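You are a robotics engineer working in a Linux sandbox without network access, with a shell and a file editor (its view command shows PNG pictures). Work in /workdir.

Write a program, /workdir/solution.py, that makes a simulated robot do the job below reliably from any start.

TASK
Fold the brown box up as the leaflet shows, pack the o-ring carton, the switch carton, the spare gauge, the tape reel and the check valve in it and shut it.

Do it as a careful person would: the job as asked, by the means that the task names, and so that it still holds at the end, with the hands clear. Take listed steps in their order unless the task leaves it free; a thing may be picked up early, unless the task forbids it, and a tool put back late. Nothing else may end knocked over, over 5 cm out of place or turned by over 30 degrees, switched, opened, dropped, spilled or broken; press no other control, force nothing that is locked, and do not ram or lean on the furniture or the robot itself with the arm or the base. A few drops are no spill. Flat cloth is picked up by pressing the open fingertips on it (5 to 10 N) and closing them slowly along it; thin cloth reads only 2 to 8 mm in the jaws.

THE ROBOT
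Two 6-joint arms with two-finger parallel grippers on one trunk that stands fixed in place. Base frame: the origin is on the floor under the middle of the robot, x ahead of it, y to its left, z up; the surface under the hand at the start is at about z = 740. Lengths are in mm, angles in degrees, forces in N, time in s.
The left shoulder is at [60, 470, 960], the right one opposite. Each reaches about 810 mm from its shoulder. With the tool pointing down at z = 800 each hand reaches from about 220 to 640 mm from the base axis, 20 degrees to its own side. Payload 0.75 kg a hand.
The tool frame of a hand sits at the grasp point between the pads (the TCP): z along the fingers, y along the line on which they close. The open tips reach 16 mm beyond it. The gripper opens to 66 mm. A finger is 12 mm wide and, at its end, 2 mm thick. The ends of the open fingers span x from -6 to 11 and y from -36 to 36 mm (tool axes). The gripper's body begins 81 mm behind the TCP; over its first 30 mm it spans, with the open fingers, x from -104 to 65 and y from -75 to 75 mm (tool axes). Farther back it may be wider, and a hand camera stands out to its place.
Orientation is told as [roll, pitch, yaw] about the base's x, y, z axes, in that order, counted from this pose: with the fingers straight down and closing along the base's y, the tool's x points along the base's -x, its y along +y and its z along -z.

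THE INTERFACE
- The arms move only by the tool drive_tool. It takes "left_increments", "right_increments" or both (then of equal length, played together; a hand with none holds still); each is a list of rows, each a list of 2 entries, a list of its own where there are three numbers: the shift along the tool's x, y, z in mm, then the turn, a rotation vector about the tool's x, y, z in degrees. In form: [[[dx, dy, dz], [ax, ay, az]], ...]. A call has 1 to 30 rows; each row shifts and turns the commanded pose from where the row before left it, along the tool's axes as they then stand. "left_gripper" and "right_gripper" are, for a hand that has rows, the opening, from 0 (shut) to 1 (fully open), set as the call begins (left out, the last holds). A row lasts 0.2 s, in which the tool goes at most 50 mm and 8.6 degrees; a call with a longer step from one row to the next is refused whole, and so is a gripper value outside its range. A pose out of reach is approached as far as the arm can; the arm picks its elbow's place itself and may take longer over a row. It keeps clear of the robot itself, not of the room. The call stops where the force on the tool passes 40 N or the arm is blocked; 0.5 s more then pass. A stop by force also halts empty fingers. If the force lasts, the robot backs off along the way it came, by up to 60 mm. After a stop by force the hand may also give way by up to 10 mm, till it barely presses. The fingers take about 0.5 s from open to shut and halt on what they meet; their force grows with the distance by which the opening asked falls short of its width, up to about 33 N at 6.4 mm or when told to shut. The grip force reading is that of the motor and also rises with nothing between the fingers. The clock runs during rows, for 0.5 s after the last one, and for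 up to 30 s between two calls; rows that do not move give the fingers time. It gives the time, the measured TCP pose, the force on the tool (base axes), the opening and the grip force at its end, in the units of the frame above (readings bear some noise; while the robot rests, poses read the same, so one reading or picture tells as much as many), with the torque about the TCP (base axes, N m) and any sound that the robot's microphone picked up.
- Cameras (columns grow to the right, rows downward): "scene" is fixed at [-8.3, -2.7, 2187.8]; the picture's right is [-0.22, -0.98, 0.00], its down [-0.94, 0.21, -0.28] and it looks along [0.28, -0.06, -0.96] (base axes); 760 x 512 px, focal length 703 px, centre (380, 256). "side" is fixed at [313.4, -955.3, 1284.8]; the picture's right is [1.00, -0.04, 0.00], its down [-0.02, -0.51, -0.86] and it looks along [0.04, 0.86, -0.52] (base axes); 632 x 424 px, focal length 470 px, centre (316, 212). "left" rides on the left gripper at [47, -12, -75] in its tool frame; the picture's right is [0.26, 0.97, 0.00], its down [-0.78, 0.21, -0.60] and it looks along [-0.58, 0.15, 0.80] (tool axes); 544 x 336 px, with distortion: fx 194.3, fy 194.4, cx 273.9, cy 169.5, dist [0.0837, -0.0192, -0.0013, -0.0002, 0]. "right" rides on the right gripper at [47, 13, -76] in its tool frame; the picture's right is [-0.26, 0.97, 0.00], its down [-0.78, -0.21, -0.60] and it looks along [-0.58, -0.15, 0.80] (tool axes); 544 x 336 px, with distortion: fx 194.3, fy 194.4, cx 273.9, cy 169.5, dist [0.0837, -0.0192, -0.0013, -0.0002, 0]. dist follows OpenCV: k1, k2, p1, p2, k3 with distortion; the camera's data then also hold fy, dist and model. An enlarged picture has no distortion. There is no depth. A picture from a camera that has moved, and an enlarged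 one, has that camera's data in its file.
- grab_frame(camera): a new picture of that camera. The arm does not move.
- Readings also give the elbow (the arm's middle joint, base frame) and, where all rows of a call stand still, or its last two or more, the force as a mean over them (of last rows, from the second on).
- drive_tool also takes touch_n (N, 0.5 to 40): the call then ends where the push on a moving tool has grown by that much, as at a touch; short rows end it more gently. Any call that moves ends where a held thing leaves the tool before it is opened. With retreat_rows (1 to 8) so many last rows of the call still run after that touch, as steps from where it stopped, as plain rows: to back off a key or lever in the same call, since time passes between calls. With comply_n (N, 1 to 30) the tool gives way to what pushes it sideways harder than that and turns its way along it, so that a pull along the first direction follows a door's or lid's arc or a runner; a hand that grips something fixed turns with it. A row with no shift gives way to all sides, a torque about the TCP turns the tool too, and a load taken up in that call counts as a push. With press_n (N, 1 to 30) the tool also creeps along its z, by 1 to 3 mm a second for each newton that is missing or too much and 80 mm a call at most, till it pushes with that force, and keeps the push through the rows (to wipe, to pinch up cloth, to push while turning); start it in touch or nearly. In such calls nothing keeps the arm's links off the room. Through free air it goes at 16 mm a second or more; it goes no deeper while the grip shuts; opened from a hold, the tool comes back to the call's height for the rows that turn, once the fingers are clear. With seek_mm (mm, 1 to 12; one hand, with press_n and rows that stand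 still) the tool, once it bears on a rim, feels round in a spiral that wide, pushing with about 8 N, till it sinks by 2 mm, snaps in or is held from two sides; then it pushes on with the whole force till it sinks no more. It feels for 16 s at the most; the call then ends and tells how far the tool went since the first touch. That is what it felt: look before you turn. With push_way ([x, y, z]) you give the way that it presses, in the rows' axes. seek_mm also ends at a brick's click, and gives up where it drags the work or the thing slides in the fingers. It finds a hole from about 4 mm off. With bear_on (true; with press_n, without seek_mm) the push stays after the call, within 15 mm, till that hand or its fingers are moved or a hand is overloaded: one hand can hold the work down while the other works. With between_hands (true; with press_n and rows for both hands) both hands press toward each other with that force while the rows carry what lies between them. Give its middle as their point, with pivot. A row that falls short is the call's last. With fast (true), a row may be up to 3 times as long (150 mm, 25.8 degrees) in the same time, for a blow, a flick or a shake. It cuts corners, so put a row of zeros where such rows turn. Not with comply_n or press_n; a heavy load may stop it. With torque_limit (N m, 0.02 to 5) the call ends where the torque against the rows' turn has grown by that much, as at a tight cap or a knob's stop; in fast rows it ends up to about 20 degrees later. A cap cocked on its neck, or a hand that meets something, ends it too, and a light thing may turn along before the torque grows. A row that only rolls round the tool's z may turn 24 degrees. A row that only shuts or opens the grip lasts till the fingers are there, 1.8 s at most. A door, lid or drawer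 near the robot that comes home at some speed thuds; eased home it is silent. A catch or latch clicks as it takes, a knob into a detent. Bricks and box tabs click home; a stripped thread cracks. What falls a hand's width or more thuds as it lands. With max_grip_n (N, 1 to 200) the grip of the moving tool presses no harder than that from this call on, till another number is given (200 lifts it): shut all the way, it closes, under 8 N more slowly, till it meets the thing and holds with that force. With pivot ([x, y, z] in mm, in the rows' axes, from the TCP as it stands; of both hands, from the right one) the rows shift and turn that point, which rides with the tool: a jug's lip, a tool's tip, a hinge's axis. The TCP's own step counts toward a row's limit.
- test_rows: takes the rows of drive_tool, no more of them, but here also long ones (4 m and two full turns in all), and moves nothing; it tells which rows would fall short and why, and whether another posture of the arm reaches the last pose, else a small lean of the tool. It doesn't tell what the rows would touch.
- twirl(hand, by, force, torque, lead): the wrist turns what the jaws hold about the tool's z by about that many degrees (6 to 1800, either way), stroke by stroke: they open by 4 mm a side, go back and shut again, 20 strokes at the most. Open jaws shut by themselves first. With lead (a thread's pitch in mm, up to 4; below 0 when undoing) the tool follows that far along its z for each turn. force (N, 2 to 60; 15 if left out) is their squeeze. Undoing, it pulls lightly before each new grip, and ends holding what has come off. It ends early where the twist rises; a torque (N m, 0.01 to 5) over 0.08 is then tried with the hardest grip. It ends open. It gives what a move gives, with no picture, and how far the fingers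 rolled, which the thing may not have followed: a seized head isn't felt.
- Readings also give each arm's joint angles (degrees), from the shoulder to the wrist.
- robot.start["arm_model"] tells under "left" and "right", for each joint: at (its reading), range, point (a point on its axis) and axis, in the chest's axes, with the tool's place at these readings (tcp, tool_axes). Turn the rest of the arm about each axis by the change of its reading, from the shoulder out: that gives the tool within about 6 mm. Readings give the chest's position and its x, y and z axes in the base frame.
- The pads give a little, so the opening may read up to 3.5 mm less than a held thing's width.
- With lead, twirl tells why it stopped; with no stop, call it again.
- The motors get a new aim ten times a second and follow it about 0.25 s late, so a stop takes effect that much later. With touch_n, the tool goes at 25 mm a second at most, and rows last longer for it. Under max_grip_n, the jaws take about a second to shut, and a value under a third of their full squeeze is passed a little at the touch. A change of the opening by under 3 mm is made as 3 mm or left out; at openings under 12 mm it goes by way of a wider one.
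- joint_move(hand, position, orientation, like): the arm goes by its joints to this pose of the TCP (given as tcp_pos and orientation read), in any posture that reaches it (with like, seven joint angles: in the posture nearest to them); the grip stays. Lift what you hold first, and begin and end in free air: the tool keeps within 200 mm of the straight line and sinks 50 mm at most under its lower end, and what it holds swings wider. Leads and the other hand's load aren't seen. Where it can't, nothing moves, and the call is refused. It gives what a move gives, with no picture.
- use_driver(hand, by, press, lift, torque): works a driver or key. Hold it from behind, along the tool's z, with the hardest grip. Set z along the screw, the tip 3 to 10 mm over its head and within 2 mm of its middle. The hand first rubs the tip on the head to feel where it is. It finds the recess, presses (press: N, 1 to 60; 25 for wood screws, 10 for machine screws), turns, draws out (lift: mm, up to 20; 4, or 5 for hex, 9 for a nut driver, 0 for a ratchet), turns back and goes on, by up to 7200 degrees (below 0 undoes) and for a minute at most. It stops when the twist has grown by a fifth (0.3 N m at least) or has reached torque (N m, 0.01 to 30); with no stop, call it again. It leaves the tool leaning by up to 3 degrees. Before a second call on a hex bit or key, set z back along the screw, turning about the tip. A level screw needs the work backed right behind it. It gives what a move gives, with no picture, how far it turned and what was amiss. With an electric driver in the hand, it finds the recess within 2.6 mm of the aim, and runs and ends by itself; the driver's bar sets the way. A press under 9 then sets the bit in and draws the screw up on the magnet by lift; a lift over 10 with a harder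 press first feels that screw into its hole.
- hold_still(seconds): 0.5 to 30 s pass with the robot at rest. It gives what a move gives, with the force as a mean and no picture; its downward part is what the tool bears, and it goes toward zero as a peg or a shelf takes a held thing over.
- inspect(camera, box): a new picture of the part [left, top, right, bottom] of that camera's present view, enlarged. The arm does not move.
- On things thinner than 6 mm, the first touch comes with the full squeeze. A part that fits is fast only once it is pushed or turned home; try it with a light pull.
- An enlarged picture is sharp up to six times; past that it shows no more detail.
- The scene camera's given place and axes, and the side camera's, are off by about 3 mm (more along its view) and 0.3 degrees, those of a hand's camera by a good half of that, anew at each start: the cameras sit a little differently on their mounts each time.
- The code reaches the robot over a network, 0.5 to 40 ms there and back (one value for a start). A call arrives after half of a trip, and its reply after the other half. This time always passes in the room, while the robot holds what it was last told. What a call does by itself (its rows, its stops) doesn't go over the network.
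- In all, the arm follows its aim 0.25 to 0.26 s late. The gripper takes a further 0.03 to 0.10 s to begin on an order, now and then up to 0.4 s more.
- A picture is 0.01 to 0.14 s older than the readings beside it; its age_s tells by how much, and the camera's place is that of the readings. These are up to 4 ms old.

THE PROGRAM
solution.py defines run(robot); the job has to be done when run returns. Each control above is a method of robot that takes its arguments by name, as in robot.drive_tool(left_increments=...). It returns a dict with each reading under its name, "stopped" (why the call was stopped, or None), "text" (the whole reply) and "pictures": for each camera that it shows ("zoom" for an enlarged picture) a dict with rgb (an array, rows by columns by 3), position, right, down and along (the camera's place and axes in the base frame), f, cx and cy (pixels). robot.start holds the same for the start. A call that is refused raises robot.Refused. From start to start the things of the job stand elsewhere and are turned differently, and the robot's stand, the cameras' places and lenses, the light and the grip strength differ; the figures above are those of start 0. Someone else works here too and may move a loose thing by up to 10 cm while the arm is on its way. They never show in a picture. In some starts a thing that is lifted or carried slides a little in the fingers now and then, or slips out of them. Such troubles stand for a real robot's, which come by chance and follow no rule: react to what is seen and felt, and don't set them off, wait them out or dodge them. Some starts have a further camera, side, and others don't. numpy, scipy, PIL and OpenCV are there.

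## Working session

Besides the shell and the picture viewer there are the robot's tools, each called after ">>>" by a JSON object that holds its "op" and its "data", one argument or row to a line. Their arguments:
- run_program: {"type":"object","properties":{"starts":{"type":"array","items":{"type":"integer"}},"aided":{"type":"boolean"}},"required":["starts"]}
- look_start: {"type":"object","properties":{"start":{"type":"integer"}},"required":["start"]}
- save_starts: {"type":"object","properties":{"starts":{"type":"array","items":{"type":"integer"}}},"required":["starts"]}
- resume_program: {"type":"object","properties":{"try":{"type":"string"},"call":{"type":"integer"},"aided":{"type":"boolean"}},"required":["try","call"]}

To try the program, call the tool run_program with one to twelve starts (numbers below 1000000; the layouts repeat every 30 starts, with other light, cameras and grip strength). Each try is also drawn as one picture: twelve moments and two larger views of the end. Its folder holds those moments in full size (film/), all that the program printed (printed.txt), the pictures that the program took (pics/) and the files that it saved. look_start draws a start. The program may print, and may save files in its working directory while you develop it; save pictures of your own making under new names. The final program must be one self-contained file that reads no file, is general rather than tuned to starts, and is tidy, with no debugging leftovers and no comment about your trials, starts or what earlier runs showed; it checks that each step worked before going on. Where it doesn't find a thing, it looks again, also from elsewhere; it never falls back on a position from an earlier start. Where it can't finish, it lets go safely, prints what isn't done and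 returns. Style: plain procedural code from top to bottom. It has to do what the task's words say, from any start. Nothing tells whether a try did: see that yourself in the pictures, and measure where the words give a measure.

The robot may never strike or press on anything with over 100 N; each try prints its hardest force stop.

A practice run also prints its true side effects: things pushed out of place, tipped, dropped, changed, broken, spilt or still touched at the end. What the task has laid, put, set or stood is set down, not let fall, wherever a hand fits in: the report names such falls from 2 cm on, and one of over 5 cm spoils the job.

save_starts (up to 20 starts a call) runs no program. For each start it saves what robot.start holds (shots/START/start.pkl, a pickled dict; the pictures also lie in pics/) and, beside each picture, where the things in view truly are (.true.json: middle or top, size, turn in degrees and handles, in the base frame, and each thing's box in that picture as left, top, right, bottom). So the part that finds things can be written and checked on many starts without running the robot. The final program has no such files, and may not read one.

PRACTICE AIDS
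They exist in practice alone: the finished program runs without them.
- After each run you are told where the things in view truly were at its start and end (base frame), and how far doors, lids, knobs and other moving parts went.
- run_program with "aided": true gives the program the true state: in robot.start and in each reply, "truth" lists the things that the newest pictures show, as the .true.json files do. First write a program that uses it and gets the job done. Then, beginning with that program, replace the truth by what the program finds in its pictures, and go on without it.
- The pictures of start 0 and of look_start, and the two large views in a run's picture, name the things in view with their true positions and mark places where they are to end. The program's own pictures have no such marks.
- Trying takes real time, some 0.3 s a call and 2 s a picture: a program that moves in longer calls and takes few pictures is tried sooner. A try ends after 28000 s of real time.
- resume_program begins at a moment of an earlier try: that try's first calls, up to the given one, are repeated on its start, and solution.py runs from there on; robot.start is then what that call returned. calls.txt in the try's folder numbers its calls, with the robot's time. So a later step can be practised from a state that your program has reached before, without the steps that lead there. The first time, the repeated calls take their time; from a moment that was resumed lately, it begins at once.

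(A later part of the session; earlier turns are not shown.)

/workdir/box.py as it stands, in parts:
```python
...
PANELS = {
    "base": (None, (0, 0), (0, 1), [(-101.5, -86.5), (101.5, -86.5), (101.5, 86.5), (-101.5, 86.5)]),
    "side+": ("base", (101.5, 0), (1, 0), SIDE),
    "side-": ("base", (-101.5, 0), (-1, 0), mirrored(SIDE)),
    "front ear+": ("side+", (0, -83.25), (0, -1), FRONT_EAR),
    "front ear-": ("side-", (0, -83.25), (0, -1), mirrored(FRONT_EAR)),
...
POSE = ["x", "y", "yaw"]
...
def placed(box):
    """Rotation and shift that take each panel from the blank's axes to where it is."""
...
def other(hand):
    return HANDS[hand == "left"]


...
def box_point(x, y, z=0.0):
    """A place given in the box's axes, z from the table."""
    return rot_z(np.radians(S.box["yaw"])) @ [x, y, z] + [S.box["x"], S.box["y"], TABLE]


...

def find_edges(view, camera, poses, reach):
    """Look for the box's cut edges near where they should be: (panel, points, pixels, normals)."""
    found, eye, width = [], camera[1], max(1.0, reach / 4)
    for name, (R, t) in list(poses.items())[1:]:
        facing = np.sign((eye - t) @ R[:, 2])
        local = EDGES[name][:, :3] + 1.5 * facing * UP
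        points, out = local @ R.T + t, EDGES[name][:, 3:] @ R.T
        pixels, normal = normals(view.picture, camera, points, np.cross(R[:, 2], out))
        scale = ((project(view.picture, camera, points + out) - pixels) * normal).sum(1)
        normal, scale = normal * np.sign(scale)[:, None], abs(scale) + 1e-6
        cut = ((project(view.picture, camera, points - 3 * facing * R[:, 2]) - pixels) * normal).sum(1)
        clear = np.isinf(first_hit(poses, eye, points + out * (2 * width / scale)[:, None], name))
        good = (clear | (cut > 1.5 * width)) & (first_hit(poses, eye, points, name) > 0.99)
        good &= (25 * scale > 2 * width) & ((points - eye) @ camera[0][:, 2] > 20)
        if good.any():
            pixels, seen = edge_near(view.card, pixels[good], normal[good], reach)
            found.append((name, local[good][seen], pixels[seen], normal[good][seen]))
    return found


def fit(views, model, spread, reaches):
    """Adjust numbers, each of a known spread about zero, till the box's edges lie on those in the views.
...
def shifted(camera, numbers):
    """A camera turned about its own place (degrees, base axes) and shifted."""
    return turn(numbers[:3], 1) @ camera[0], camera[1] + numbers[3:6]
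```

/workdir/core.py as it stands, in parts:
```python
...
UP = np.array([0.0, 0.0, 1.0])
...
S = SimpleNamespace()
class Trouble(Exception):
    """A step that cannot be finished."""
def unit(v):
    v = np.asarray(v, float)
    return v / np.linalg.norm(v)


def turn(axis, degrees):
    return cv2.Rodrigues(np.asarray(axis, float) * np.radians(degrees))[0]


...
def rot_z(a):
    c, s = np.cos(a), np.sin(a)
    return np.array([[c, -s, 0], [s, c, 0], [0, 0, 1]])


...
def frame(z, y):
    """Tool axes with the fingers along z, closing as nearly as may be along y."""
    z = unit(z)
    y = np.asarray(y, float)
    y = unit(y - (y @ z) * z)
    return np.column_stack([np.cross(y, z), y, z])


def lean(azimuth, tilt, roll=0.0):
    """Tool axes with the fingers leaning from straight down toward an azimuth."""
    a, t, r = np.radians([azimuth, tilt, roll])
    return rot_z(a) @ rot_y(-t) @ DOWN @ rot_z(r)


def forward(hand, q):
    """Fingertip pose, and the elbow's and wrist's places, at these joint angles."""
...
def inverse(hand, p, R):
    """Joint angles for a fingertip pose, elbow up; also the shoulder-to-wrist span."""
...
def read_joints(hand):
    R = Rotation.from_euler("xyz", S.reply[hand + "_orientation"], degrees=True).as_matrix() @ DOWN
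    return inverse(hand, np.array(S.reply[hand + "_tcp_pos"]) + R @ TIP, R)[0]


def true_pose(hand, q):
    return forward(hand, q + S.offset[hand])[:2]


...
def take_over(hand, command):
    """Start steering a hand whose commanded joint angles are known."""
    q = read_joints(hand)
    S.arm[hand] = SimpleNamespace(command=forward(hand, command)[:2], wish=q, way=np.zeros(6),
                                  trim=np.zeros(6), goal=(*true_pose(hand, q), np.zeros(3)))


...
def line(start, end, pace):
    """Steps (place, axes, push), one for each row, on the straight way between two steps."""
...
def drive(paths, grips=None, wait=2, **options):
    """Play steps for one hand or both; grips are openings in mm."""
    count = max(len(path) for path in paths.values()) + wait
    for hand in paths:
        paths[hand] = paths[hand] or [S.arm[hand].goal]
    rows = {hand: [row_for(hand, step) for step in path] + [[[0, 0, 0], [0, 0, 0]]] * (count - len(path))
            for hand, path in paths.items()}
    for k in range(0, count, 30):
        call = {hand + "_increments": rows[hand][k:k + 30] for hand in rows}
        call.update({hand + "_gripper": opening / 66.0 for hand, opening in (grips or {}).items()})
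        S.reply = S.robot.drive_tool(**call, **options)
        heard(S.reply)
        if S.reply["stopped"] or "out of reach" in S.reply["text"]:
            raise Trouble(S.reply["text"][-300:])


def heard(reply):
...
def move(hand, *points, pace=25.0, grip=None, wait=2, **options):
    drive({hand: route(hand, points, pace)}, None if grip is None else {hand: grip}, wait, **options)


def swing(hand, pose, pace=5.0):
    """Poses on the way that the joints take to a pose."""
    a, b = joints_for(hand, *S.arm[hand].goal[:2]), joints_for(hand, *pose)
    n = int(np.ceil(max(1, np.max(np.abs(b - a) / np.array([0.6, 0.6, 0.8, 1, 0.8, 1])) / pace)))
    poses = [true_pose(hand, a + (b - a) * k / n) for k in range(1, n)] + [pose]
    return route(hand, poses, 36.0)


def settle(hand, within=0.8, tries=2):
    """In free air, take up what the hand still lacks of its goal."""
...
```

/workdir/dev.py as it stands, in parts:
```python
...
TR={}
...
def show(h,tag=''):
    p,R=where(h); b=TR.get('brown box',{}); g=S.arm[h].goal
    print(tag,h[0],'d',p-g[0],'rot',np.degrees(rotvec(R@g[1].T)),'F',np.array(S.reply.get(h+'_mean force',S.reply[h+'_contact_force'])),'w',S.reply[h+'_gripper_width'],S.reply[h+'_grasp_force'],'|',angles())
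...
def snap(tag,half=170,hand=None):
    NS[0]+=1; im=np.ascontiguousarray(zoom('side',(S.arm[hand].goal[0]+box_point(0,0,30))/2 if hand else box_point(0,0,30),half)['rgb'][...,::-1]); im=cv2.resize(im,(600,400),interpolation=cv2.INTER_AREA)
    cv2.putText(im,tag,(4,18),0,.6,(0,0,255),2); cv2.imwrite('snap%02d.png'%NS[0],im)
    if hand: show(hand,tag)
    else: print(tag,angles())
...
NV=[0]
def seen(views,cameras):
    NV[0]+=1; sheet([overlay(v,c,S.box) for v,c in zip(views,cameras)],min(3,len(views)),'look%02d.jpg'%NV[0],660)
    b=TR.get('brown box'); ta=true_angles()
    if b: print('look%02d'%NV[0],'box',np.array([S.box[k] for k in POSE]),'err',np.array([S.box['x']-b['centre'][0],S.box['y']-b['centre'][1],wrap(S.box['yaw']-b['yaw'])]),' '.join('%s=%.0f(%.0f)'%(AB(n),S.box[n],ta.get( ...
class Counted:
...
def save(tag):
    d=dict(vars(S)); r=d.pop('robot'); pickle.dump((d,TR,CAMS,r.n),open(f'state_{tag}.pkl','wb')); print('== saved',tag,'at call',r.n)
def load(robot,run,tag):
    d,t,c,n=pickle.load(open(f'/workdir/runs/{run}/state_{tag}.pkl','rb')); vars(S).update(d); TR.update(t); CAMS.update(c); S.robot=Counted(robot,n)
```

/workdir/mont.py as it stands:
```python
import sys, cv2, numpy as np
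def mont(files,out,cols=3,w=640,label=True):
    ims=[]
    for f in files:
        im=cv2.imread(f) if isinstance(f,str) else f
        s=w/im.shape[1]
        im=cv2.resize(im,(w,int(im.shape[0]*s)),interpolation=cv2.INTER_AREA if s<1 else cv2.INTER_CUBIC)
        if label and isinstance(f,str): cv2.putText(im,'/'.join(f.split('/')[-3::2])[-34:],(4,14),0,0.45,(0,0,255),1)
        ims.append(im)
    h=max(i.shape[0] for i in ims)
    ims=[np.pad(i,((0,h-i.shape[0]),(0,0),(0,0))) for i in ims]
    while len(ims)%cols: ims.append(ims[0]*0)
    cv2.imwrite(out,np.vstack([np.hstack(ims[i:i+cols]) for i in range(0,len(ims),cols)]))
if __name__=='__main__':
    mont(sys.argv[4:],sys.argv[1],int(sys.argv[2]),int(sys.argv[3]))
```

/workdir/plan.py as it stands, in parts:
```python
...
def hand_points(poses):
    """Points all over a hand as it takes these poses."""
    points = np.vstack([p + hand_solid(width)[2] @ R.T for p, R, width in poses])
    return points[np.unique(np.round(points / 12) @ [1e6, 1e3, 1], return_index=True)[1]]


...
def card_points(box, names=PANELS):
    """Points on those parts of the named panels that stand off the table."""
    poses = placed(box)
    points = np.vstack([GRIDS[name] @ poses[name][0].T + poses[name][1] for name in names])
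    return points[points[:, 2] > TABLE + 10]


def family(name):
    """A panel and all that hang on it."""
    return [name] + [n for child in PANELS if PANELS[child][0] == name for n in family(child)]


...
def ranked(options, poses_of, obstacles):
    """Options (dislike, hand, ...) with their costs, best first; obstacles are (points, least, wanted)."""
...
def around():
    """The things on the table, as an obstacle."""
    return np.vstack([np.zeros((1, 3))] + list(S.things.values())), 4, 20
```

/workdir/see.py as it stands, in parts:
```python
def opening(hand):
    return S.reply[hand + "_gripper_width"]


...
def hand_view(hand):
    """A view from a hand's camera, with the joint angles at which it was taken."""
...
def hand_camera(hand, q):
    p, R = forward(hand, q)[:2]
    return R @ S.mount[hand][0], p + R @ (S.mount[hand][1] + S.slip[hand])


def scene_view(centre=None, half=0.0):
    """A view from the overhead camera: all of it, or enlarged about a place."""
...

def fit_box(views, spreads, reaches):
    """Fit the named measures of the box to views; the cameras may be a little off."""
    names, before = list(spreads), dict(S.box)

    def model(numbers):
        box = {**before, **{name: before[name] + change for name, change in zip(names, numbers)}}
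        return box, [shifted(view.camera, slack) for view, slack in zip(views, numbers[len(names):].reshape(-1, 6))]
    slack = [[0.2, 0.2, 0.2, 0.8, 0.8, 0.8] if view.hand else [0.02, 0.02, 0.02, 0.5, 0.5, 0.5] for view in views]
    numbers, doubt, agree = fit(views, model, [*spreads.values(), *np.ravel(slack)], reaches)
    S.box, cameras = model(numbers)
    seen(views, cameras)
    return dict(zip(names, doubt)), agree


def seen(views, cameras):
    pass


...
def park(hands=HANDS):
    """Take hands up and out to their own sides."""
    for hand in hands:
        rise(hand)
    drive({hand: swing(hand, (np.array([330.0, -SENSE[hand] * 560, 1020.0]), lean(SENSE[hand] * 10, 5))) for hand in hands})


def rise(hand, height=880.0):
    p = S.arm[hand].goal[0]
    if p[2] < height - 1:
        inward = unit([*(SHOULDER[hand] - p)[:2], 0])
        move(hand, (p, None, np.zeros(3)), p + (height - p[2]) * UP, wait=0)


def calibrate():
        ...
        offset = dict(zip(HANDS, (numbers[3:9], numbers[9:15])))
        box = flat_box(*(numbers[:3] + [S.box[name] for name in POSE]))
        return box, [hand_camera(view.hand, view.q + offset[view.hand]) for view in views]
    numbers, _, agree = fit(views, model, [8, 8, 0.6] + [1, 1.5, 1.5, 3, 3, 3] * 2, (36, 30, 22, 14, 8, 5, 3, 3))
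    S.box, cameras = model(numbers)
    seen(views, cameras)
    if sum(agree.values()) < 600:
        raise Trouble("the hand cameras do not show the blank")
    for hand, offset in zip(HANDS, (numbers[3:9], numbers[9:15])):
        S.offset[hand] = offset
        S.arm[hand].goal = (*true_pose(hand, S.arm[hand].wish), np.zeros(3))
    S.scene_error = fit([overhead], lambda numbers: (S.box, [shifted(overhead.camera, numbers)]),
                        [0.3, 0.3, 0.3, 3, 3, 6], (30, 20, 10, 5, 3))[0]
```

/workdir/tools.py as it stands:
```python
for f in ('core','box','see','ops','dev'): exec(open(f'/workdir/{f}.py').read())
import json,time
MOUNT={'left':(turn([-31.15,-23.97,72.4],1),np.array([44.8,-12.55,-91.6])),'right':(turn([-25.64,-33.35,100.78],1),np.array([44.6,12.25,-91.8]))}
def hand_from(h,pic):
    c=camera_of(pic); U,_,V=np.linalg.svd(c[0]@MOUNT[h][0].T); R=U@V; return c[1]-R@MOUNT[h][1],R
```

View /workdir/v/a.png

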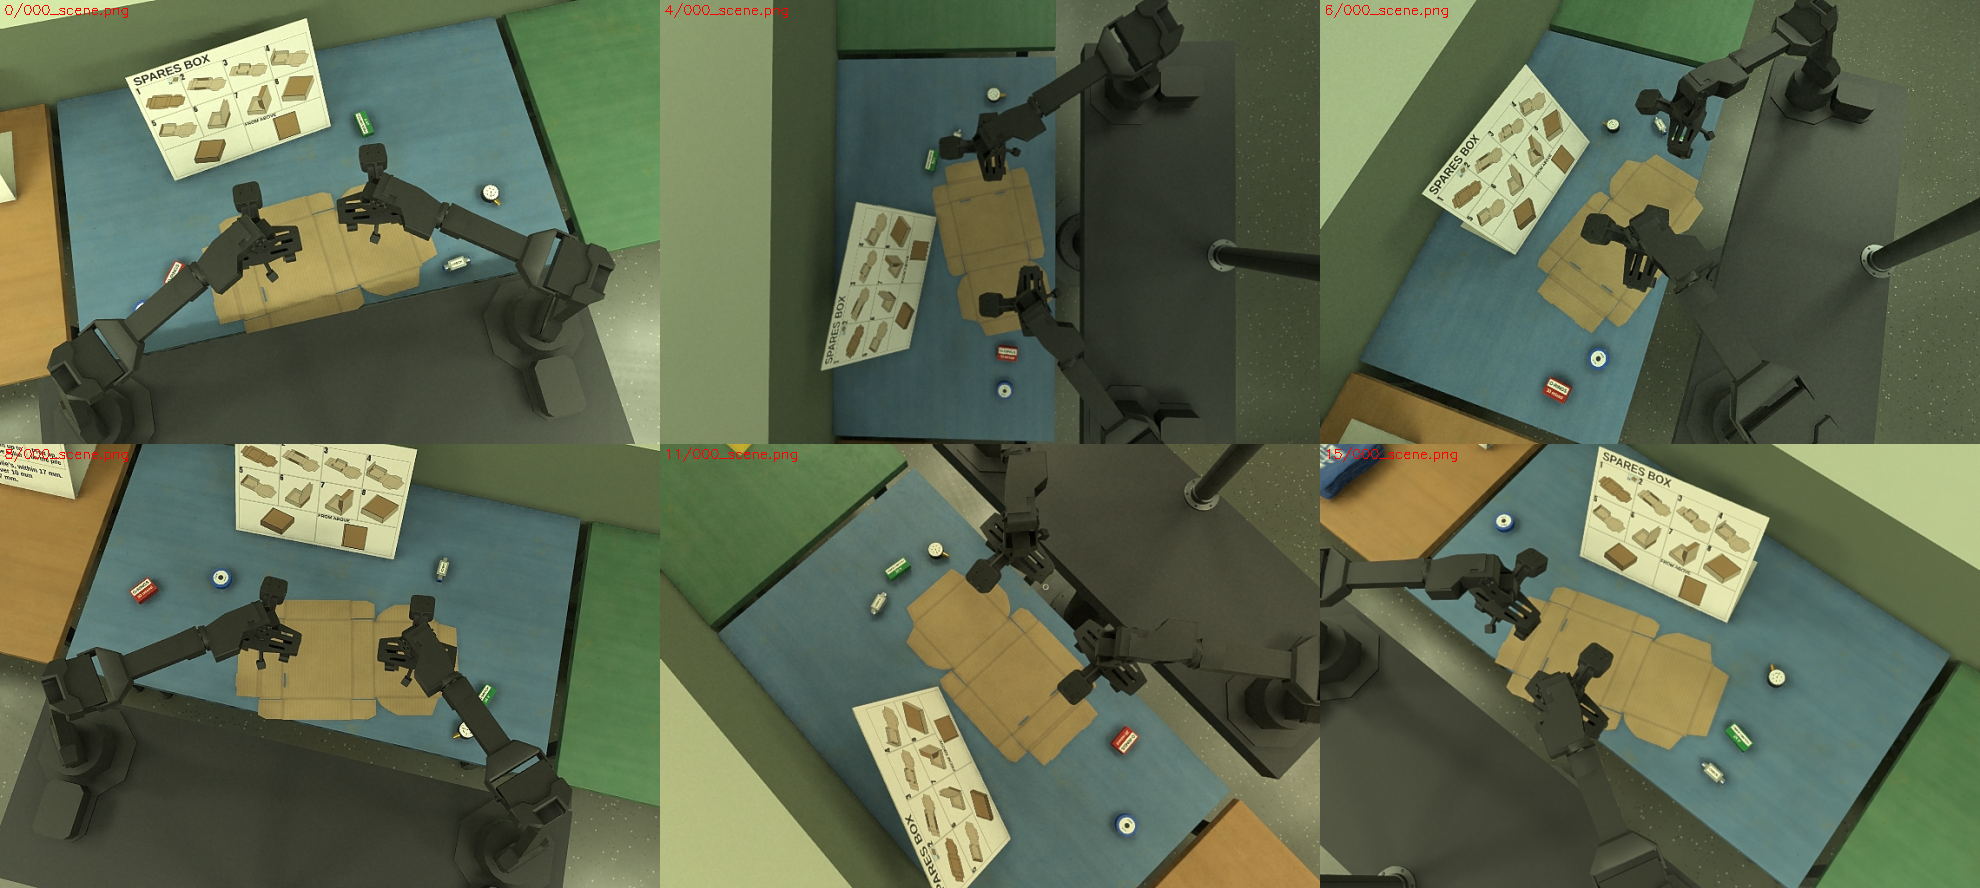

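```bash
cd /workdir; python3 - <<'EOF'
import re
s=open('see.py').read()
a=s.index('def fit_box'); b=s.index('def seen')
s=s[:a]+'''def correct(hand, change):
    """Take a hand's joints to be off by so much more."""
    arm = S.arm[hand]
    loaded = inverse(hand, *arm.goal[:2])[0] + change
    S.offset[hand] = S.offset[hand] + change
    arm.goal = (*forward(hand, loaded)[:2], arm.goal[2])


def fit_box(views, spreads, reaches):
    """Fit the named measures of the box to views, and with them the joints of the hands that took them."""
    names, before = list(spreads), dict(S.box)

    def model(numbers):
        box = {**before, **{name: before[name] + change for name, change in zip(names, numbers)}}
        return box, [hand_camera(view.hand, view.q + S.offset[view.hand] + slack) if view.hand else shifted(view.camera, slack)
                     for view, slack in zip(views, numbers[len(names):].reshape(-1, 6))]
    slack = [[0.15, 0.3, 0.3, 0.6, 0.6, 0.6] if view.hand else [0.01, 0.01, 0.01, 0.2, 0.2, 0.2] for view in views]
    numbers, doubt, agree = fit(views, model, [*spreads.values(), *np.ravel(slack)], reaches)
    S.box, cameras = model(numbers)
    seen(views, cameras, numbers[len(names):], agree)
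    for view, slack in zip(views, numbers[len(names):].reshape(-1, 6)):
        if view.hand:
            correct(view.hand, slack)
    return agree


def scan(views, name, low, high):
    """Set a fold to the angle at which most of the edges that hang on it are seen."""
    angles = np.arange(low, high + 1, 2.0)
    counts = [sum(len(found[1]) for view in views
                  for found in find_edges(view, view.camera, placed({**S.box, name: angle}), 2, family(name))) for angle in angles]
    S.box[name] = angles[np.argmax(np.convolve(counts, [1, 2, 1], "same") * (1 - 0.003 * abs(angles - S.box[name])))]


def bent():
    return [name for name in list(PANELS)[1:] if S.box[name]]


def look_over(*changed):
    """With the hands out of the way, see from above where the box lies and how these folds stand."""
    park()
    poses = placed(S.box)
    points = np.vstack([GRIDS[name] @ R.T + t for name, (R, t) in poses.items()])
    middle = (points.min(0) + points.max(0)) / 2
    views = [scene_view(middle, np.linalg.norm(points - middle, axis=1).max() + 10)]
    spreads = {"x": 8, "y": 8, "yaw": 3, **{name: 10 if name in changed else 2 for name in bent()}}
    fit_box(views, spreads, (16, 10, 6, 3))
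    if changed:
        R, t = placed(S.box)[changed[0]]
        views.append(scene_view(R @ GRIDS[changed[0]].mean(0) + t, 150))
    for name in changed:
        scan(views, name, max(1, S.box[name] - 60), S.box[name] + 40)
    return fit_box(views, spreads, (4, 3, 2))


def look_close(*hands):
    """Bring these hands and the box to agree, by the hands' own cameras."""
    return fit_box([hand_view(hand) for hand in hands], {"x": 1.5, "y": 1.5, "yaw": 0.4, **dict.fromkeys(bent(), 3)}, (10, 6, 4, 3))


'''+s[b:]
s=s.replace('def seen(views, cameras):','def seen(views, cameras, slack=None, agree=None):')
s=s.replace("        inward = unit([*(SHOULDER[hand] - p)[:2], 0])\n","")
s=s.replace('''    for hand, offset in zip(HANDS, (numbers[3:9], numbers[9:15])):
        S.offset[hand] = offset
        S.arm[hand].goal = (*true_pose(hand, S.arm[hand].wish), np.zeros(3))
''','''    correct("left", numbers[3:9])
    correct("right", numbers[9:15])
''')
s=s.replace('''    for hand in hands:
        rise(hand)
    drive({hand: swing(hand, (np.array([330.0, -SENSE[hand] * 560, 1020.0]), lean(SENSE[hand] * 10, 5))) for hand in hands})
''','''    poses = {hand: (np.array([330.0, -SENSE[hand] * 560, 1020.0]), lean(SENSE[hand] * 10, 5)) for hand in hands}
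    away = [hand for hand in hands if np.linalg.norm(S.arm[hand].goal[0] - poses[hand][0]) > 40]
    for hand in away:
        rise(hand)
    if away:
        drive({hand: swing(hand, poses[hand]) for hand in away})
''')
s=s.replace("def rise(hand, height=880.0):","def rise(hand, height=830.0):")
open('see.py','w').write(s)
s=open('box.py').read()
s=s.replace('def find_edges(view, camera, poses, reach):','def find_edges(view, camera, poses, reach, names=tuple(PANELS)[1:]):')
s=s.replace('''    for name, (R, t) in list(poses.items())[1:]:
        facing =''','''    for name in names:
        R, t = poses[name]
        facing =''')
open('box.py','w').write(s)
s=open('dev.py').read()
s=s.replace('def seen(views,cameras):','def seen(views,cameras,slack=None,agree=None):')
s=s.replace("if b: print('look%02d'%NV[0],","if b: print('look%02d'%NV[0],''.join((v.hand or 's')[0] for v in views),sum(agree.values()) if agree else '',np.concatenate([np.zeros(0)]+[k for v,k in zip(views,slack.reshape(-1,6)) if v.hand]) if slack is not None else '',")
s=s.replace("'box',np.array([S.box[k] for k in POSE]),'err'","'err'")
s+='''
def true_things():
    S.things={}
    for n,t in TR.items():
        if not n.startswith('brown'):
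            g=np.mgrid[-.5:.51:.25,-.5:.51:.25,-.5:.51:.5].reshape(3,-1).T*t['size']; S.things[n]=g@rot_z(np.radians(t['yaw'])).T+t['centre']
def note(*a): print(*a)
'''
open('dev.py','w').write(s)
EOF
cat > ops.py <<'EOF'


WIDTH = {"side+": 52.9, "side-": 52.9, "inner": 51.2, "wing+": 44.5, "wing-": 44.5, "flap": 44.5}
REST = np.zeros(3)


def sprung(angle):
    """Where a crease comes to rest after being bent this far."""
    return max(0.0, 0.58 * angle - 8)


def crease(name, shift=0.0):
    """A point on a crease, so far along it from the panel's middle; the ways out, up and along."""
    parent, point, way, _ = PANELS[name]
    R, t = placed(S.box)[parent]
    out, middle = np.array([*way, 0.0]), GRIDS[name].mean(0)
    along = np.cross(out, UP)
    place = np.array([*point, 0.0])
    return R @ (place + along * ((middle - place) @ along + shift)) + t, R @ out, R[:, 2], R @ along


def across(name, slant, flip):
    """Tool axes for fingers that close across a crease and slant along it."""
    _, out, up, along = crease(name)
    return frame(turn(out, slant) @ -up, flip * out)


def raised(pose, height=55.0):
    return (pose[0] + height * UP, *pose[1:])


def pinch_pose(name, shift, slant, flip, angle, width):
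    """One fingertip just inside a crease, the other beyond the panel's edge and turned up by an angle."""
    point, out, up, along = crease(name, shift)
    inset = (66 - WIDTH[name]) / 2 + 0.5 if WIDTH[name] > 50 else 7
    tip = point - inset * out + (1.5 + 5 * abs(np.sin(np.radians(slant)))) * up
    T = turn(along, angle)
    return tip + T @ out * width / 2, T @ across(name, slant, flip), width


def slants(shifts):
    """Ways for either hand to stand across a crease, each with how much it is disliked."""
    return [((slant / 45) ** 2 + (shift / 90) ** 2, hand, shift, slant, flip)
            for hand in HANDS for shift in shifts for slant in range(-35, 36, 7) for flip in (1, -1)]


def others_than(name):
    return card_points(S.box, [n for n in PANELS if n not in family(name)]), 0, 12


def plan_pinch(name):
    def poses(hand, *way):
        flat = pinch_pose(name, *way, -2.6, 66)
        return [raised(flat), flat, pinch_pose(name, *way, 42, 55)]
    return ranked(slants((-30, 0, 30)), poses, [around(), others_than(name)])[0]


def go(poses, grips=None):
    """Bring hands from where they wait to poses over the work."""
    drive({hand: swing(hand, raised(pose, 40)[:2]) + line((pose[0] + 40 * UP, pose[1], REST), (*pose[:2], REST), 20)
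           for hand, pose in poses.items()}, {hand: pose[2] for hand, pose in poses.items()}, wait=3)


def pinch(name, bias=0.0):
    """Start a flat panel: pinch it between its edge and its crease, and roll it up."""
    cost, (hand, *way) = plan_pinch(name)
    note("pinch", name, round(cost, 2), hand, way)

    def at(angle, width, push):
        return (*pinch_pose(name, *way, angle, width)[:2], -push * UP)
    flat = -2.6 + bias
    go({hand: raised(pinch_pose(name, *way, flat, 66), 30)})
    look_close(hand)
    move(hand, raised(at(flat, 66, 0), 8), pace=8)
    settle(hand)
    move(hand, at(flat, 66, 0), at(flat, 66, 16), pace=4)
    show(hand, "down")
    drive({hand: [at(flat, WIDTH[name] + 7, 16)] * 6}, {hand: 30}, max_grip_n=12)
    width = opening(hand)
    snap("shut", 100, hand)
    if width > WIDTH[name] - 6:
        move(hand, *[at(angle, width - angle / 12, 16 - angle / 6) for angle in range(0, 43, 3)], pace=6)
        snap("rolled", 100, hand)
        S.box[name] = sprung(40) if opening(hand) > WIDTH[name] - 12 else 0.0
        move(hand, *[at(angle, width - angle / 12, 9) for angle in range(39, 17, -3)], pace=6)
    move(hand, (S.arm[hand].goal[0], None, -2 * UP), pace=6, wait=0)
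    move(hand, (S.arm[hand].goal[0] + 2 * UP, None, REST), grip=66, pace=6)
    move(hand, S.arm[hand].goal[0] + 60 * UP, pace=12, wait=0)


def hold_pose(hand, x, y, veer, tilt, roll):
    """Shut fingers standing on the card at a place given in the box's axes."""
    p = box_point(x, y, 3 + 3 * np.sin(np.radians(tilt)))
    away = p - SHOULDER[hand]
    return p, lean(np.degrees(np.arctan2(away[1], away[0])) + veer, tilt, roll), 0


def plan_hold(hand, places, card, partner):
    """How a hand can hold the box down, clear of the card and of the other hand."""
    options = [((tilt / 60) ** 2 + (veer / 80) ** 2, hand, x, y, veer, tilt, roll) for x, y in places
               for veer in (-40, -20, 0, 20, 40) for tilt in (15, 25, 35, 45) for roll in (-90, 0, 90)]

    def poses(*option):
        return [raised(hold_pose(*option)), hold_pose(*option)]
    return ranked(options, poses, [around(), (card, 2, 12), (hand_points(partner), 25, 60)])[0]


def plan_pair(options, poses_of, obstacles, places, card):
    """The best way for one hand to work while the other holds the box down."""
    ways, pairs = ranked(options, poses_of, obstacles), []
    for hand in HANDS:
        for cost, way in [w for w in ways if w[1][0] == hand][:3]:
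            more, hold = plan_hold(other(hand), places, card, poses_of(*way))
            pairs.append((cost + more, way, hold))
    return min(pairs, key=lambda pair: pair[0])


def hold_down(hold):
    hand, (p, R, _) = hold[0], hold_pose(*hold)
    move(hand, (p + 8 * UP, R), pace=12, wait=0)
    move(hand, p, (p, R, -14 * UP), pace=4)


def let_go(hand):
    p = S.arm[hand].goal[0]
    move(hand, (p, None, REST), p + 8 * UP, p + 60 * UP, pace=12, wait=0)


def bend_pose(name, shift, slant, flip, angle, lap, gap=0.0):
    """The outer finger behind a panel that stands at an angle, lapping its edge."""
    point, out, up, along = crease(name, shift)
    c, s = np.cos(np.radians(angle)), np.sin(np.radians(angle))
    reach = WIDTH[name] - (lap if angle > 90 else 0)
    u, v = reach * c + (1.5 + gap) * s, reach * s - 1.5 * c - (lap if angle <= 90 else 0)
    tip = point + u * out + (v + 5 * abs(np.sin(np.radians(slant)))) * up
    return tip - 33 * out, across(name, slant, flip), 66


def bend(name, far):
    """With the box held down, push a started panel round its crease to an angle and let it spring back."""
    start = S.box[name]
    lap = min(14, WIDTH[name] * np.sin(np.radians(start)) - 3)
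    card = np.vstack([card_points({**S.box, name: angle}) for angle in np.linspace(start, far, 6)])
    y0 = 0 if PANELS[name][0] == "base" else 215
    places = [(x, y0 + y) for x in (-50, 0, 50) for y in (-55, 0, 55)]

    def poses(hand, *way):
        return [raised(bend_pose(name, *way, start, lap))] + [bend_pose(name, *way, a, lap) for a in np.linspace(start, far, 4)]
    cost, (hand, *way), hold = plan_pair(slants((-40, 0, 40)), poses, [around(), others_than(name)], places, card)
    note("bend", name, round(cost, 2), hand, way, hold)
    go({hand: raised(bend_pose(name, *way, start, lap), 30), hold[0]: raised(hold_pose(*hold), 60)})
    look_close(*HANDS)
    hold_down(hold)
    _, out, up, _ = crease(name)

    def at(angle, effort):
        c, s = np.cos(np.radians(angle)), np.sin(np.radians(angle))
        push = (0.033 * angle + 0.6) * (c * up - s * out) - 2.2 * max(0.0, c) * out
        return (*bend_pose(name, *way, angle, lap)[:2], effort * push)
    start = S.box[name]
    lap = min(14, WIDTH[name] * np.sin(np.radians(start)) - 3)
    p, R, _ = at(start, 0)
    move(hand, (p + 7 * out + 25 * UP, R), p + 7 * out, pace=8)
    move(hand, at(start, 0), at(start, 1), *[at(angle, 1) for angle in np.arange(start, 90, 4)], pace=4)
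    snap("90", 150, hand)
    for end in (130, 150, far):
        move(hand, *[at(angle, 1) for angle in np.linspace(end - 20, end, 6)], pace=4)
        snap("far", 150, hand)
    back = sprung(far) - 12
    move(hand, *[at(angle, max(0, angle - back - 20) / (far - back)) for angle in np.arange(far, back, -8)], pace=8, wait=0)
    move(hand, S.arm[hand].goal[0] + 5 * out, S.arm[hand].goal[0] + 5 * out + 50 * UP, pace=12, wait=0)
    let_go(hold[0])
    S.box[name] = sprung(far)
EOF
sed -i "s/('core','box','see','ops','dev')/('core','box','plan','see','ops','dev')/" tools.py
cat > solution.py <<'EOF'
for f in ('core','box','plan','see','ops','dev'): exec(open(f'/workdir/{f}.py').read())
def run(robot):
    load(robot,'025_start11','cal'); true_things(); look_over()
    pinch('side+'); look_over('side+'); save('p1')
    bend('side+',165); look_over('side+'); save('b1')
EOF
cat > t6.py <<'EOF'
exec(open('/workdir/tools.py').read())
class R: start=None; Refused=None
load(R,'025_start11','cal'); true_things()
for n in ('side+','side-','inner','wing+','wing-','flap'):
    t=time.time(); print(n,plan_pinch(n),time.time()-t)
EOF
python3 t6.py
```

```text
side+ (np.float64(0.20790123456790122), ('left', 30, 14, 1)) 0.11223840713500977
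side- (np.float64(46.04931475864517), ('left', -30, -14, 1)) 0.10254216194152832
inner (np.float64(0.0243597344989212), ('left', 0, -7, -1)) 0.1155092716217041
wing+ (np.float64(0.0), ('right', 0, 0, 1)) 0.11485028266906738
wing- (np.float64(20.610595631996503), ('right', 0, 35, 1)) 0.11239504814147949
flap (np.float64(0.0), ('right', 0, 0, -1)) 0.12341117858886719
```

>>> {"op": "resume_program", "data": {
  "try": "025_start11",
  "call": 34,
  "aided": true
}}

```text
start 11: the program crashed; ended at 97 s after 13 calls; force stops 0; side effects: none; picture: runs/026_start11/film.png
truly, at the start (base frame, mm): brown box middle [451.0, 29.0, 741.0], turned 180.0 degrees; o-ring carton middle [356.0, 317.0, 750.0], turned 5.0 degrees; brown box inside top [451.0, 27.0, 743.0], turned 180.0 degrees; switch carton middle [476.0, -413.0, 750.0], turned 175.0 degrees; spare gauge middle [365.0, -374.0, 751.0], turned -156.0 degrees; tape reel middle [500.0, 465.0, 748.0], turned 98.0 degrees; check valve middle [576.0, -376.0, 750.0], turned -162.0 degrees; brown box right front ear middle [324.0, 142.0, 741.0], turned to -0.0 degrees (shut 90.0, open 0.0); brown box right side middle [323.0, 29.0, 741.0], turned to 0.0 degrees (shut 90.0, open 0.0); brown box front wall middle [452.0, 142.0, 741.0], turned to -0.0 degrees (shut 90.0, open 0.0); brown box right back ear middle [323.0, -83.0, 741.0], turned to 0.0 degrees (shut 90.0, open 0.0); brown box right lid wing middle [333.0, -195.0, 741.0], turned to 0.0 degrees (shut 90.0, open 0.0); brown box wall top middle [452.0, 172.0, 741.0], turned to -0.0 degrees (shut 90.0, open 0.0); brown box inner wall middle [452.0, 201.0, 741.0], turned to -0.0 degrees (shut 90.0, open 0.0); brown box back wall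 middle [451.0, -85.0, 741.0], turned to -0.0 degrees (shut 90.0, open 0.0); brown box lid middle [450.0, -193.0, 741.0], turned to 0.0 degrees (shut 90.0, open 0.0)
truly, at the end (base frame, mm): brown box middle [455.0, 31.0, 741.0], turned 179.0 degrees; o-ring carton middle [356.0, 317.0, 750.0], turned 5.0 degrees; brown box inside top [455.0, 29.0, 743.0], turned 179.0 degrees; switch carton middle [476.0, -413.0, 750.0], turned 175.0 degrees; spare gauge middle [365.0, -374.0, 751.0], turned -156.0 degrees; tape reel middle [500.0, 465.0, 748.0], turned 98.0 degrees; check valve middle [576.0, -376.0, 750.0], turned -162.0 degrees; brown box right side middle [328.0, 33.0, 749.0], turned to 17.0 degrees (shut 90.0, open 0.0); brown box right front ear middle [330.0, 145.0, 749.0], turned to 0.0 degrees (shut 90.0, open 0.0); brown box front wall middle [457.0, 144.0, 742.0], turned to 0.1 degrees (shut 90.0, open 0.0); brown box right back ear middle [327.0, -80.0, 749.0], turned to 0.0 degrees (shut 90.0, open 0.0); brown box wall top middle [457.0, 174.0, 742.0], turned to -0.0 degrees (shut 90.0, open 0.0); brown box inner wall middle [458.0, 203.0, 742.0], turned to -0.0 degrees (shut 90.0, open 0.0); brown box back wall middle [454.0, -83.0, 742.0], turned to 0.0 degrees (shut 90.0, open 0.0); brown box left side middle [583.0, 29.0, 742.0], turned to 0.1 degrees (shut 90.0, open 0.0); brown box left front ear middle [585.0, 141.0, 742.0], turned to 0.1 degrees (shut 90.0, open 0.0)
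truly, parts that move: brown box right front ear turns from 90 (shut) to 0 (open) degrees: -0 at the start, -0 to -0 on the way, 0 at the end; brown box right side turns from 90 (shut) to 0 (open) degrees: 0 at the start, 0 to 44 on the way, 17 at the end; brown box front wall turns from 90 (shut) to 0 (open) degrees: -0 at the start, -0 to 0.1 on the way, 0.1 at the end; brown box right back ear turns from 90 (shut) to 0 (open) degrees: 0 at the start, 0 to 0 on the way, 0 at the end; brown box right lid wing turns from 90 (shut) to 0 (open) degrees: 0 at the start, 0 to 0 on the way, 0 at the end; brown box wall top turns from 90 (shut) to 0 (open) degrees: -0 at the start, -0 to -0 on the way, -0 at the end; brown box inner wall turns from 90 (shut) to 0 (open) degrees: -0 at the start, -0 to -0 on the way, -0 at the end; brown box back wall turns from 90 (shut) to 0 (open) degrees: -0 at the start, -0 to 0.1 on the way, 0 at the end
look01 s 468 [] err [-2.6  3.1  0.1] 
look02 s 468 [] err [-2.6  3.2  0.1] 
pinch side+ 0.21 left [30, 14, 1]
look03 l 95 [-0.  -0.   0.  -0.1  0.1  0. ] err [-2.5  3.2  0.1] 
down l d [-2.7  2.3  0.1] rot [ 0.5 -0.1 -1. ] F [ 1.7 -3.8 18.2] w 65.6 0.1 | 
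shut l d [-4.6  2.4 -0.6] rot [ 1.2  0.  -2.3] F [-2.9  1.9 19.1] w 56.4 10.1 | 
rolled l d [-6.2  2.5 -0.8] rot [ 1.7 -2.9 -4.5] F [-8.7  2.9 20.8] w 52.1 9.3 | S+=44
  !! stopped in row 4 (left hand): the held thing left the tool; the commanded pose is now the measured one
Traceback (most recent call last):
  File "solution.py", line 4, in run
    pinch('side+'); look_over('side+'); save('p1')
    ~~~~~^^^^^^^^^
  File "<string>", line 85, in pinch
  File "<string>", line 198, in move
  File "<string>", line 190, in drive
<run_path>.Trouble: right_elbow: [32.1, -460.0, 1264.0]
left joints allow a turn about the tool's z of: [300.0, -50.0]
chest position: [-0.0, 0.1, 960.1]
chest axes: [[1.0, 0.0, 0.0], [0.0, 1.0, 0.0], [0.0, 0.0, 1.0]]
stopped in row 4 (left hand): the held thing left the tool; the commanded pose is now the measured one
```

```bash
cd /workdir; python3 - <<'EOF'
s=open('ops.py').read()
a=s.index("        move(hand, *[at(angle, width - angle / 12, 9) for"); b=s.index("def hold_pose")
s=s[:a]+'''    p = S.arm[hand].goal[0]
    move(hand, (p + 3 * UP, None, REST), grip=min(66, opening(hand) + 6), pace=6, wait=0)
    move(hand, p + 10 * UP, p + 60 * UP, grip=66, pace=12, wait=0)


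'''+s[b:]
open('ops.py','w').write(s)
s=open('core.py').read()
s=s.replace('''        if S.reply["stopped"] or "out of reach" in S.reply["text"]:
            raise Trouble(S.reply["text"][-300:])''','''        if S.reply["stopped"] or "out of reach" in S.reply["text"]:
            for hand in paths:
                take_over(hand, read_joints(hand))
            raise Trouble(S.reply["stopped"] or "a pose is out of reach")''')
open('core.py','w').write(s)
EOF
```

```text
(no output)
```

>>> {"op": "resume_program", "data": {
  "try": "025_start11",
  "call": 34,
  "aided": true
}}

```text
start 11: the program ran to its end; ended at 154 s after 41 calls; force stops 0; side effects: none; picture: runs/027_start11/film.png
truly, at the start (base frame, mm): brown box middle [451.0, 29.0, 741.0], turned 180.0 degrees; o-ring carton middle [356.0, 317.0, 750.0], turned 5.0 degrees; brown box inside top [451.0, 27.0, 743.0], turned 180.0 degrees; switch carton middle [476.0, -413.0, 750.0], turned 175.0 degrees; spare gauge middle [365.0, -374.0, 751.0], turned -156.0 degrees; tape reel middle [500.0, 465.0, 748.0], turned 98.0 degrees; check valve middle [576.0, -376.0, 750.0], turned -162.0 degrees; brown box right front ear middle [324.0, 142.0, 741.0], turned to -0.0 degrees (shut 90.0, open 0.0); brown box right side middle [323.0, 29.0, 741.0], turned to 0.0 degrees (shut 90.0, open 0.0); brown box front wall middle [452.0, 142.0, 741.0], turned to -0.0 degrees (shut 90.0, open 0.0); brown box right back ear middle [323.0, -83.0, 741.0], turned to 0.0 degrees (shut 90.0, open 0.0); brown box right lid wing middle [333.0, -195.0, 741.0], turned to 0.0 degrees (shut 90.0, open 0.0); brown box wall top middle [452.0, 172.0, 741.0], turned to -0.0 degrees (shut 90.0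, open 0.0); brown box inner wall middle [452.0, 201.0, 741.0], turned to -0.0 degrees (shut 90.0, open 0.0); brown box back wall middle [451.0, -85.0, 741.0], turned to -0.0 degrees (shut 90.0, open 0.0); brown box lid middle [450.0, -193.0, 741.0], turned to 0.0 degrees (shut 90.0, open 0.0)
truly, at the end (base frame, mm): brown box middle [463.0, 28.0, 741.0], turned 179.0 degrees; o-ring carton middle [356.0, 317.0, 750.0], turned 5.0 degrees; brown box inside top [463.0, 26.0, 743.0], turned 179.0 degrees; switch carton middle [476.0, -413.0, 750.0], turned 175.0 degrees; spare gauge middle [365.0, -374.0, 751.0], turned -156.0 degrees; tape reel middle [500.0, 465.0, 748.0], turned 98.0 degrees; check valve middle [576.0, -376.0, 750.0], turned -162.0 degrees; brown box lid flap middle [460.0, -297.0, 741.0], turned to 0.0 degrees (shut 90.0, open 0.0)
truly, parts that move: brown box right front ear turns from 90 (shut) to 0 (open) degrees: -0 at the start, -73.5 to -0 on the way, -35 at the end; brown box right side turns from 90 (shut) to 0 (open) degrees: 0 at the start, 0 to 159.9 on the way, 87.1 at the end; brown box front wall turns from 90 (shut) to 0 (open) degrees: -0 at the start, -0 to -0 on the way, 0 at the end; brown box right back ear turns from 90 (shut) to 0 (open) degrees: 0 at the start, -73.5 to 0 on the way, -35 at the end; brown box right lid wing turns from 90 (shut) to 0 (open) degrees: 0 at the start, 0 to 0 on the way, 0 at the end; brown box wall top turns from 90 (shut) to 0 (open) degrees: -0 at the start, -0 to -0 on the way, -0 at the end; brown box inner wall turns from 90 (shut) to 0 (open) degrees: -0 at the start, -0 to -0 on the way, -0 at the end; brown box back wall turns from 90 (shut) to 0 (open) degrees: -0 at the start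, -0 to 0.1 on the way, 0 at the end
look01 s 469 [] err [-2.6  3.2  0.1] 
look02 s 470 [] err [-2.6  3.1  0.1] 
pinch side+ 0.21 left [30, 14, 1]
look03 l 93 [ 0.  -0.   0.  -0.1  0.1  0. ] err [-2.5  3.1  0.1] 
down l d [0.  0.6 0.1] rot [ 0.4 -0.4 -0.4] F [ 3.3 -6.2 17.7] w 65.3 0.0 | 
shut l d [-5.4  0.2 -0.5] rot [ 1.4 -0.1 -1.8] F [-3.3  0.6 19.2] w 54.5 9.7 | 
rolled l d [-7.   1.  -0.7] rot [ 1.9 -3.1 -4.5] F [-9.8  2.5 21. ] w 50.8 9.0 | S+=43
look04 s 468 [] err [-2.5  4.   0.2] S+=15(16)
look05 ss 621 [] err [-2.5  4.1  0.2] S+=16(16)
== saved p1 at call 53
bend side+ 1.53 right [-40, -14, 1] ('left', -50, -55, -40, 25, 0)
look06 lr 237 [ 0.   0.  -0.   0.1  0.1 -0.   0.  -0.  -0.   0.  -0.1 -0.1] err [-2.5  4.3  0.3] S+=16(16)
90 r d [ 9.3 -1.3  2.3] rot [-0.4 -2.1  0.3] F [-7.1 -1.5  1.8] w 65.9 0.1 | S+=93
far r d [10.9 -7.  -0.4] rot [-1.  -2.2  0.2] F [-8.7 -3.8  5. ] w 65.9 0.1 | FE+=-4 S+=137 BE+=-4
far r d [ 6.4 -6.6  3.6] rot [-1.5 -1.4  0.6] F [-10.1  -7.2  13.8] w 65.9 0.1 | FE+=-28 S+=147 BE+=-28
far r d [ 6.8 -6.5  4.9] rot [-1.  -1.4  0.5] F [-7.  -8.3 16.8] w 65.9 0.1 | FE+=-74 S+=160 BE+=-74
look07 s 363 [] err [-2.4  3.1  0.8] S+=85(87) FE+=0(-35) BE+=0(-35)
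look08 ss 407 [] err [-2.4  3.2  0.7] S+=86(87) FE+=0(-35) BE+=0(-35)
== saved b1 at call 75
```

```bash
cd /workdir; python3 mont.py v/a.png 3 600 runs/027_start11/snap*.png; python3 mont.py v/b.png 1 1320 runs/027_start11/look0{6,8}.jpg
```

```text
(no output)
```

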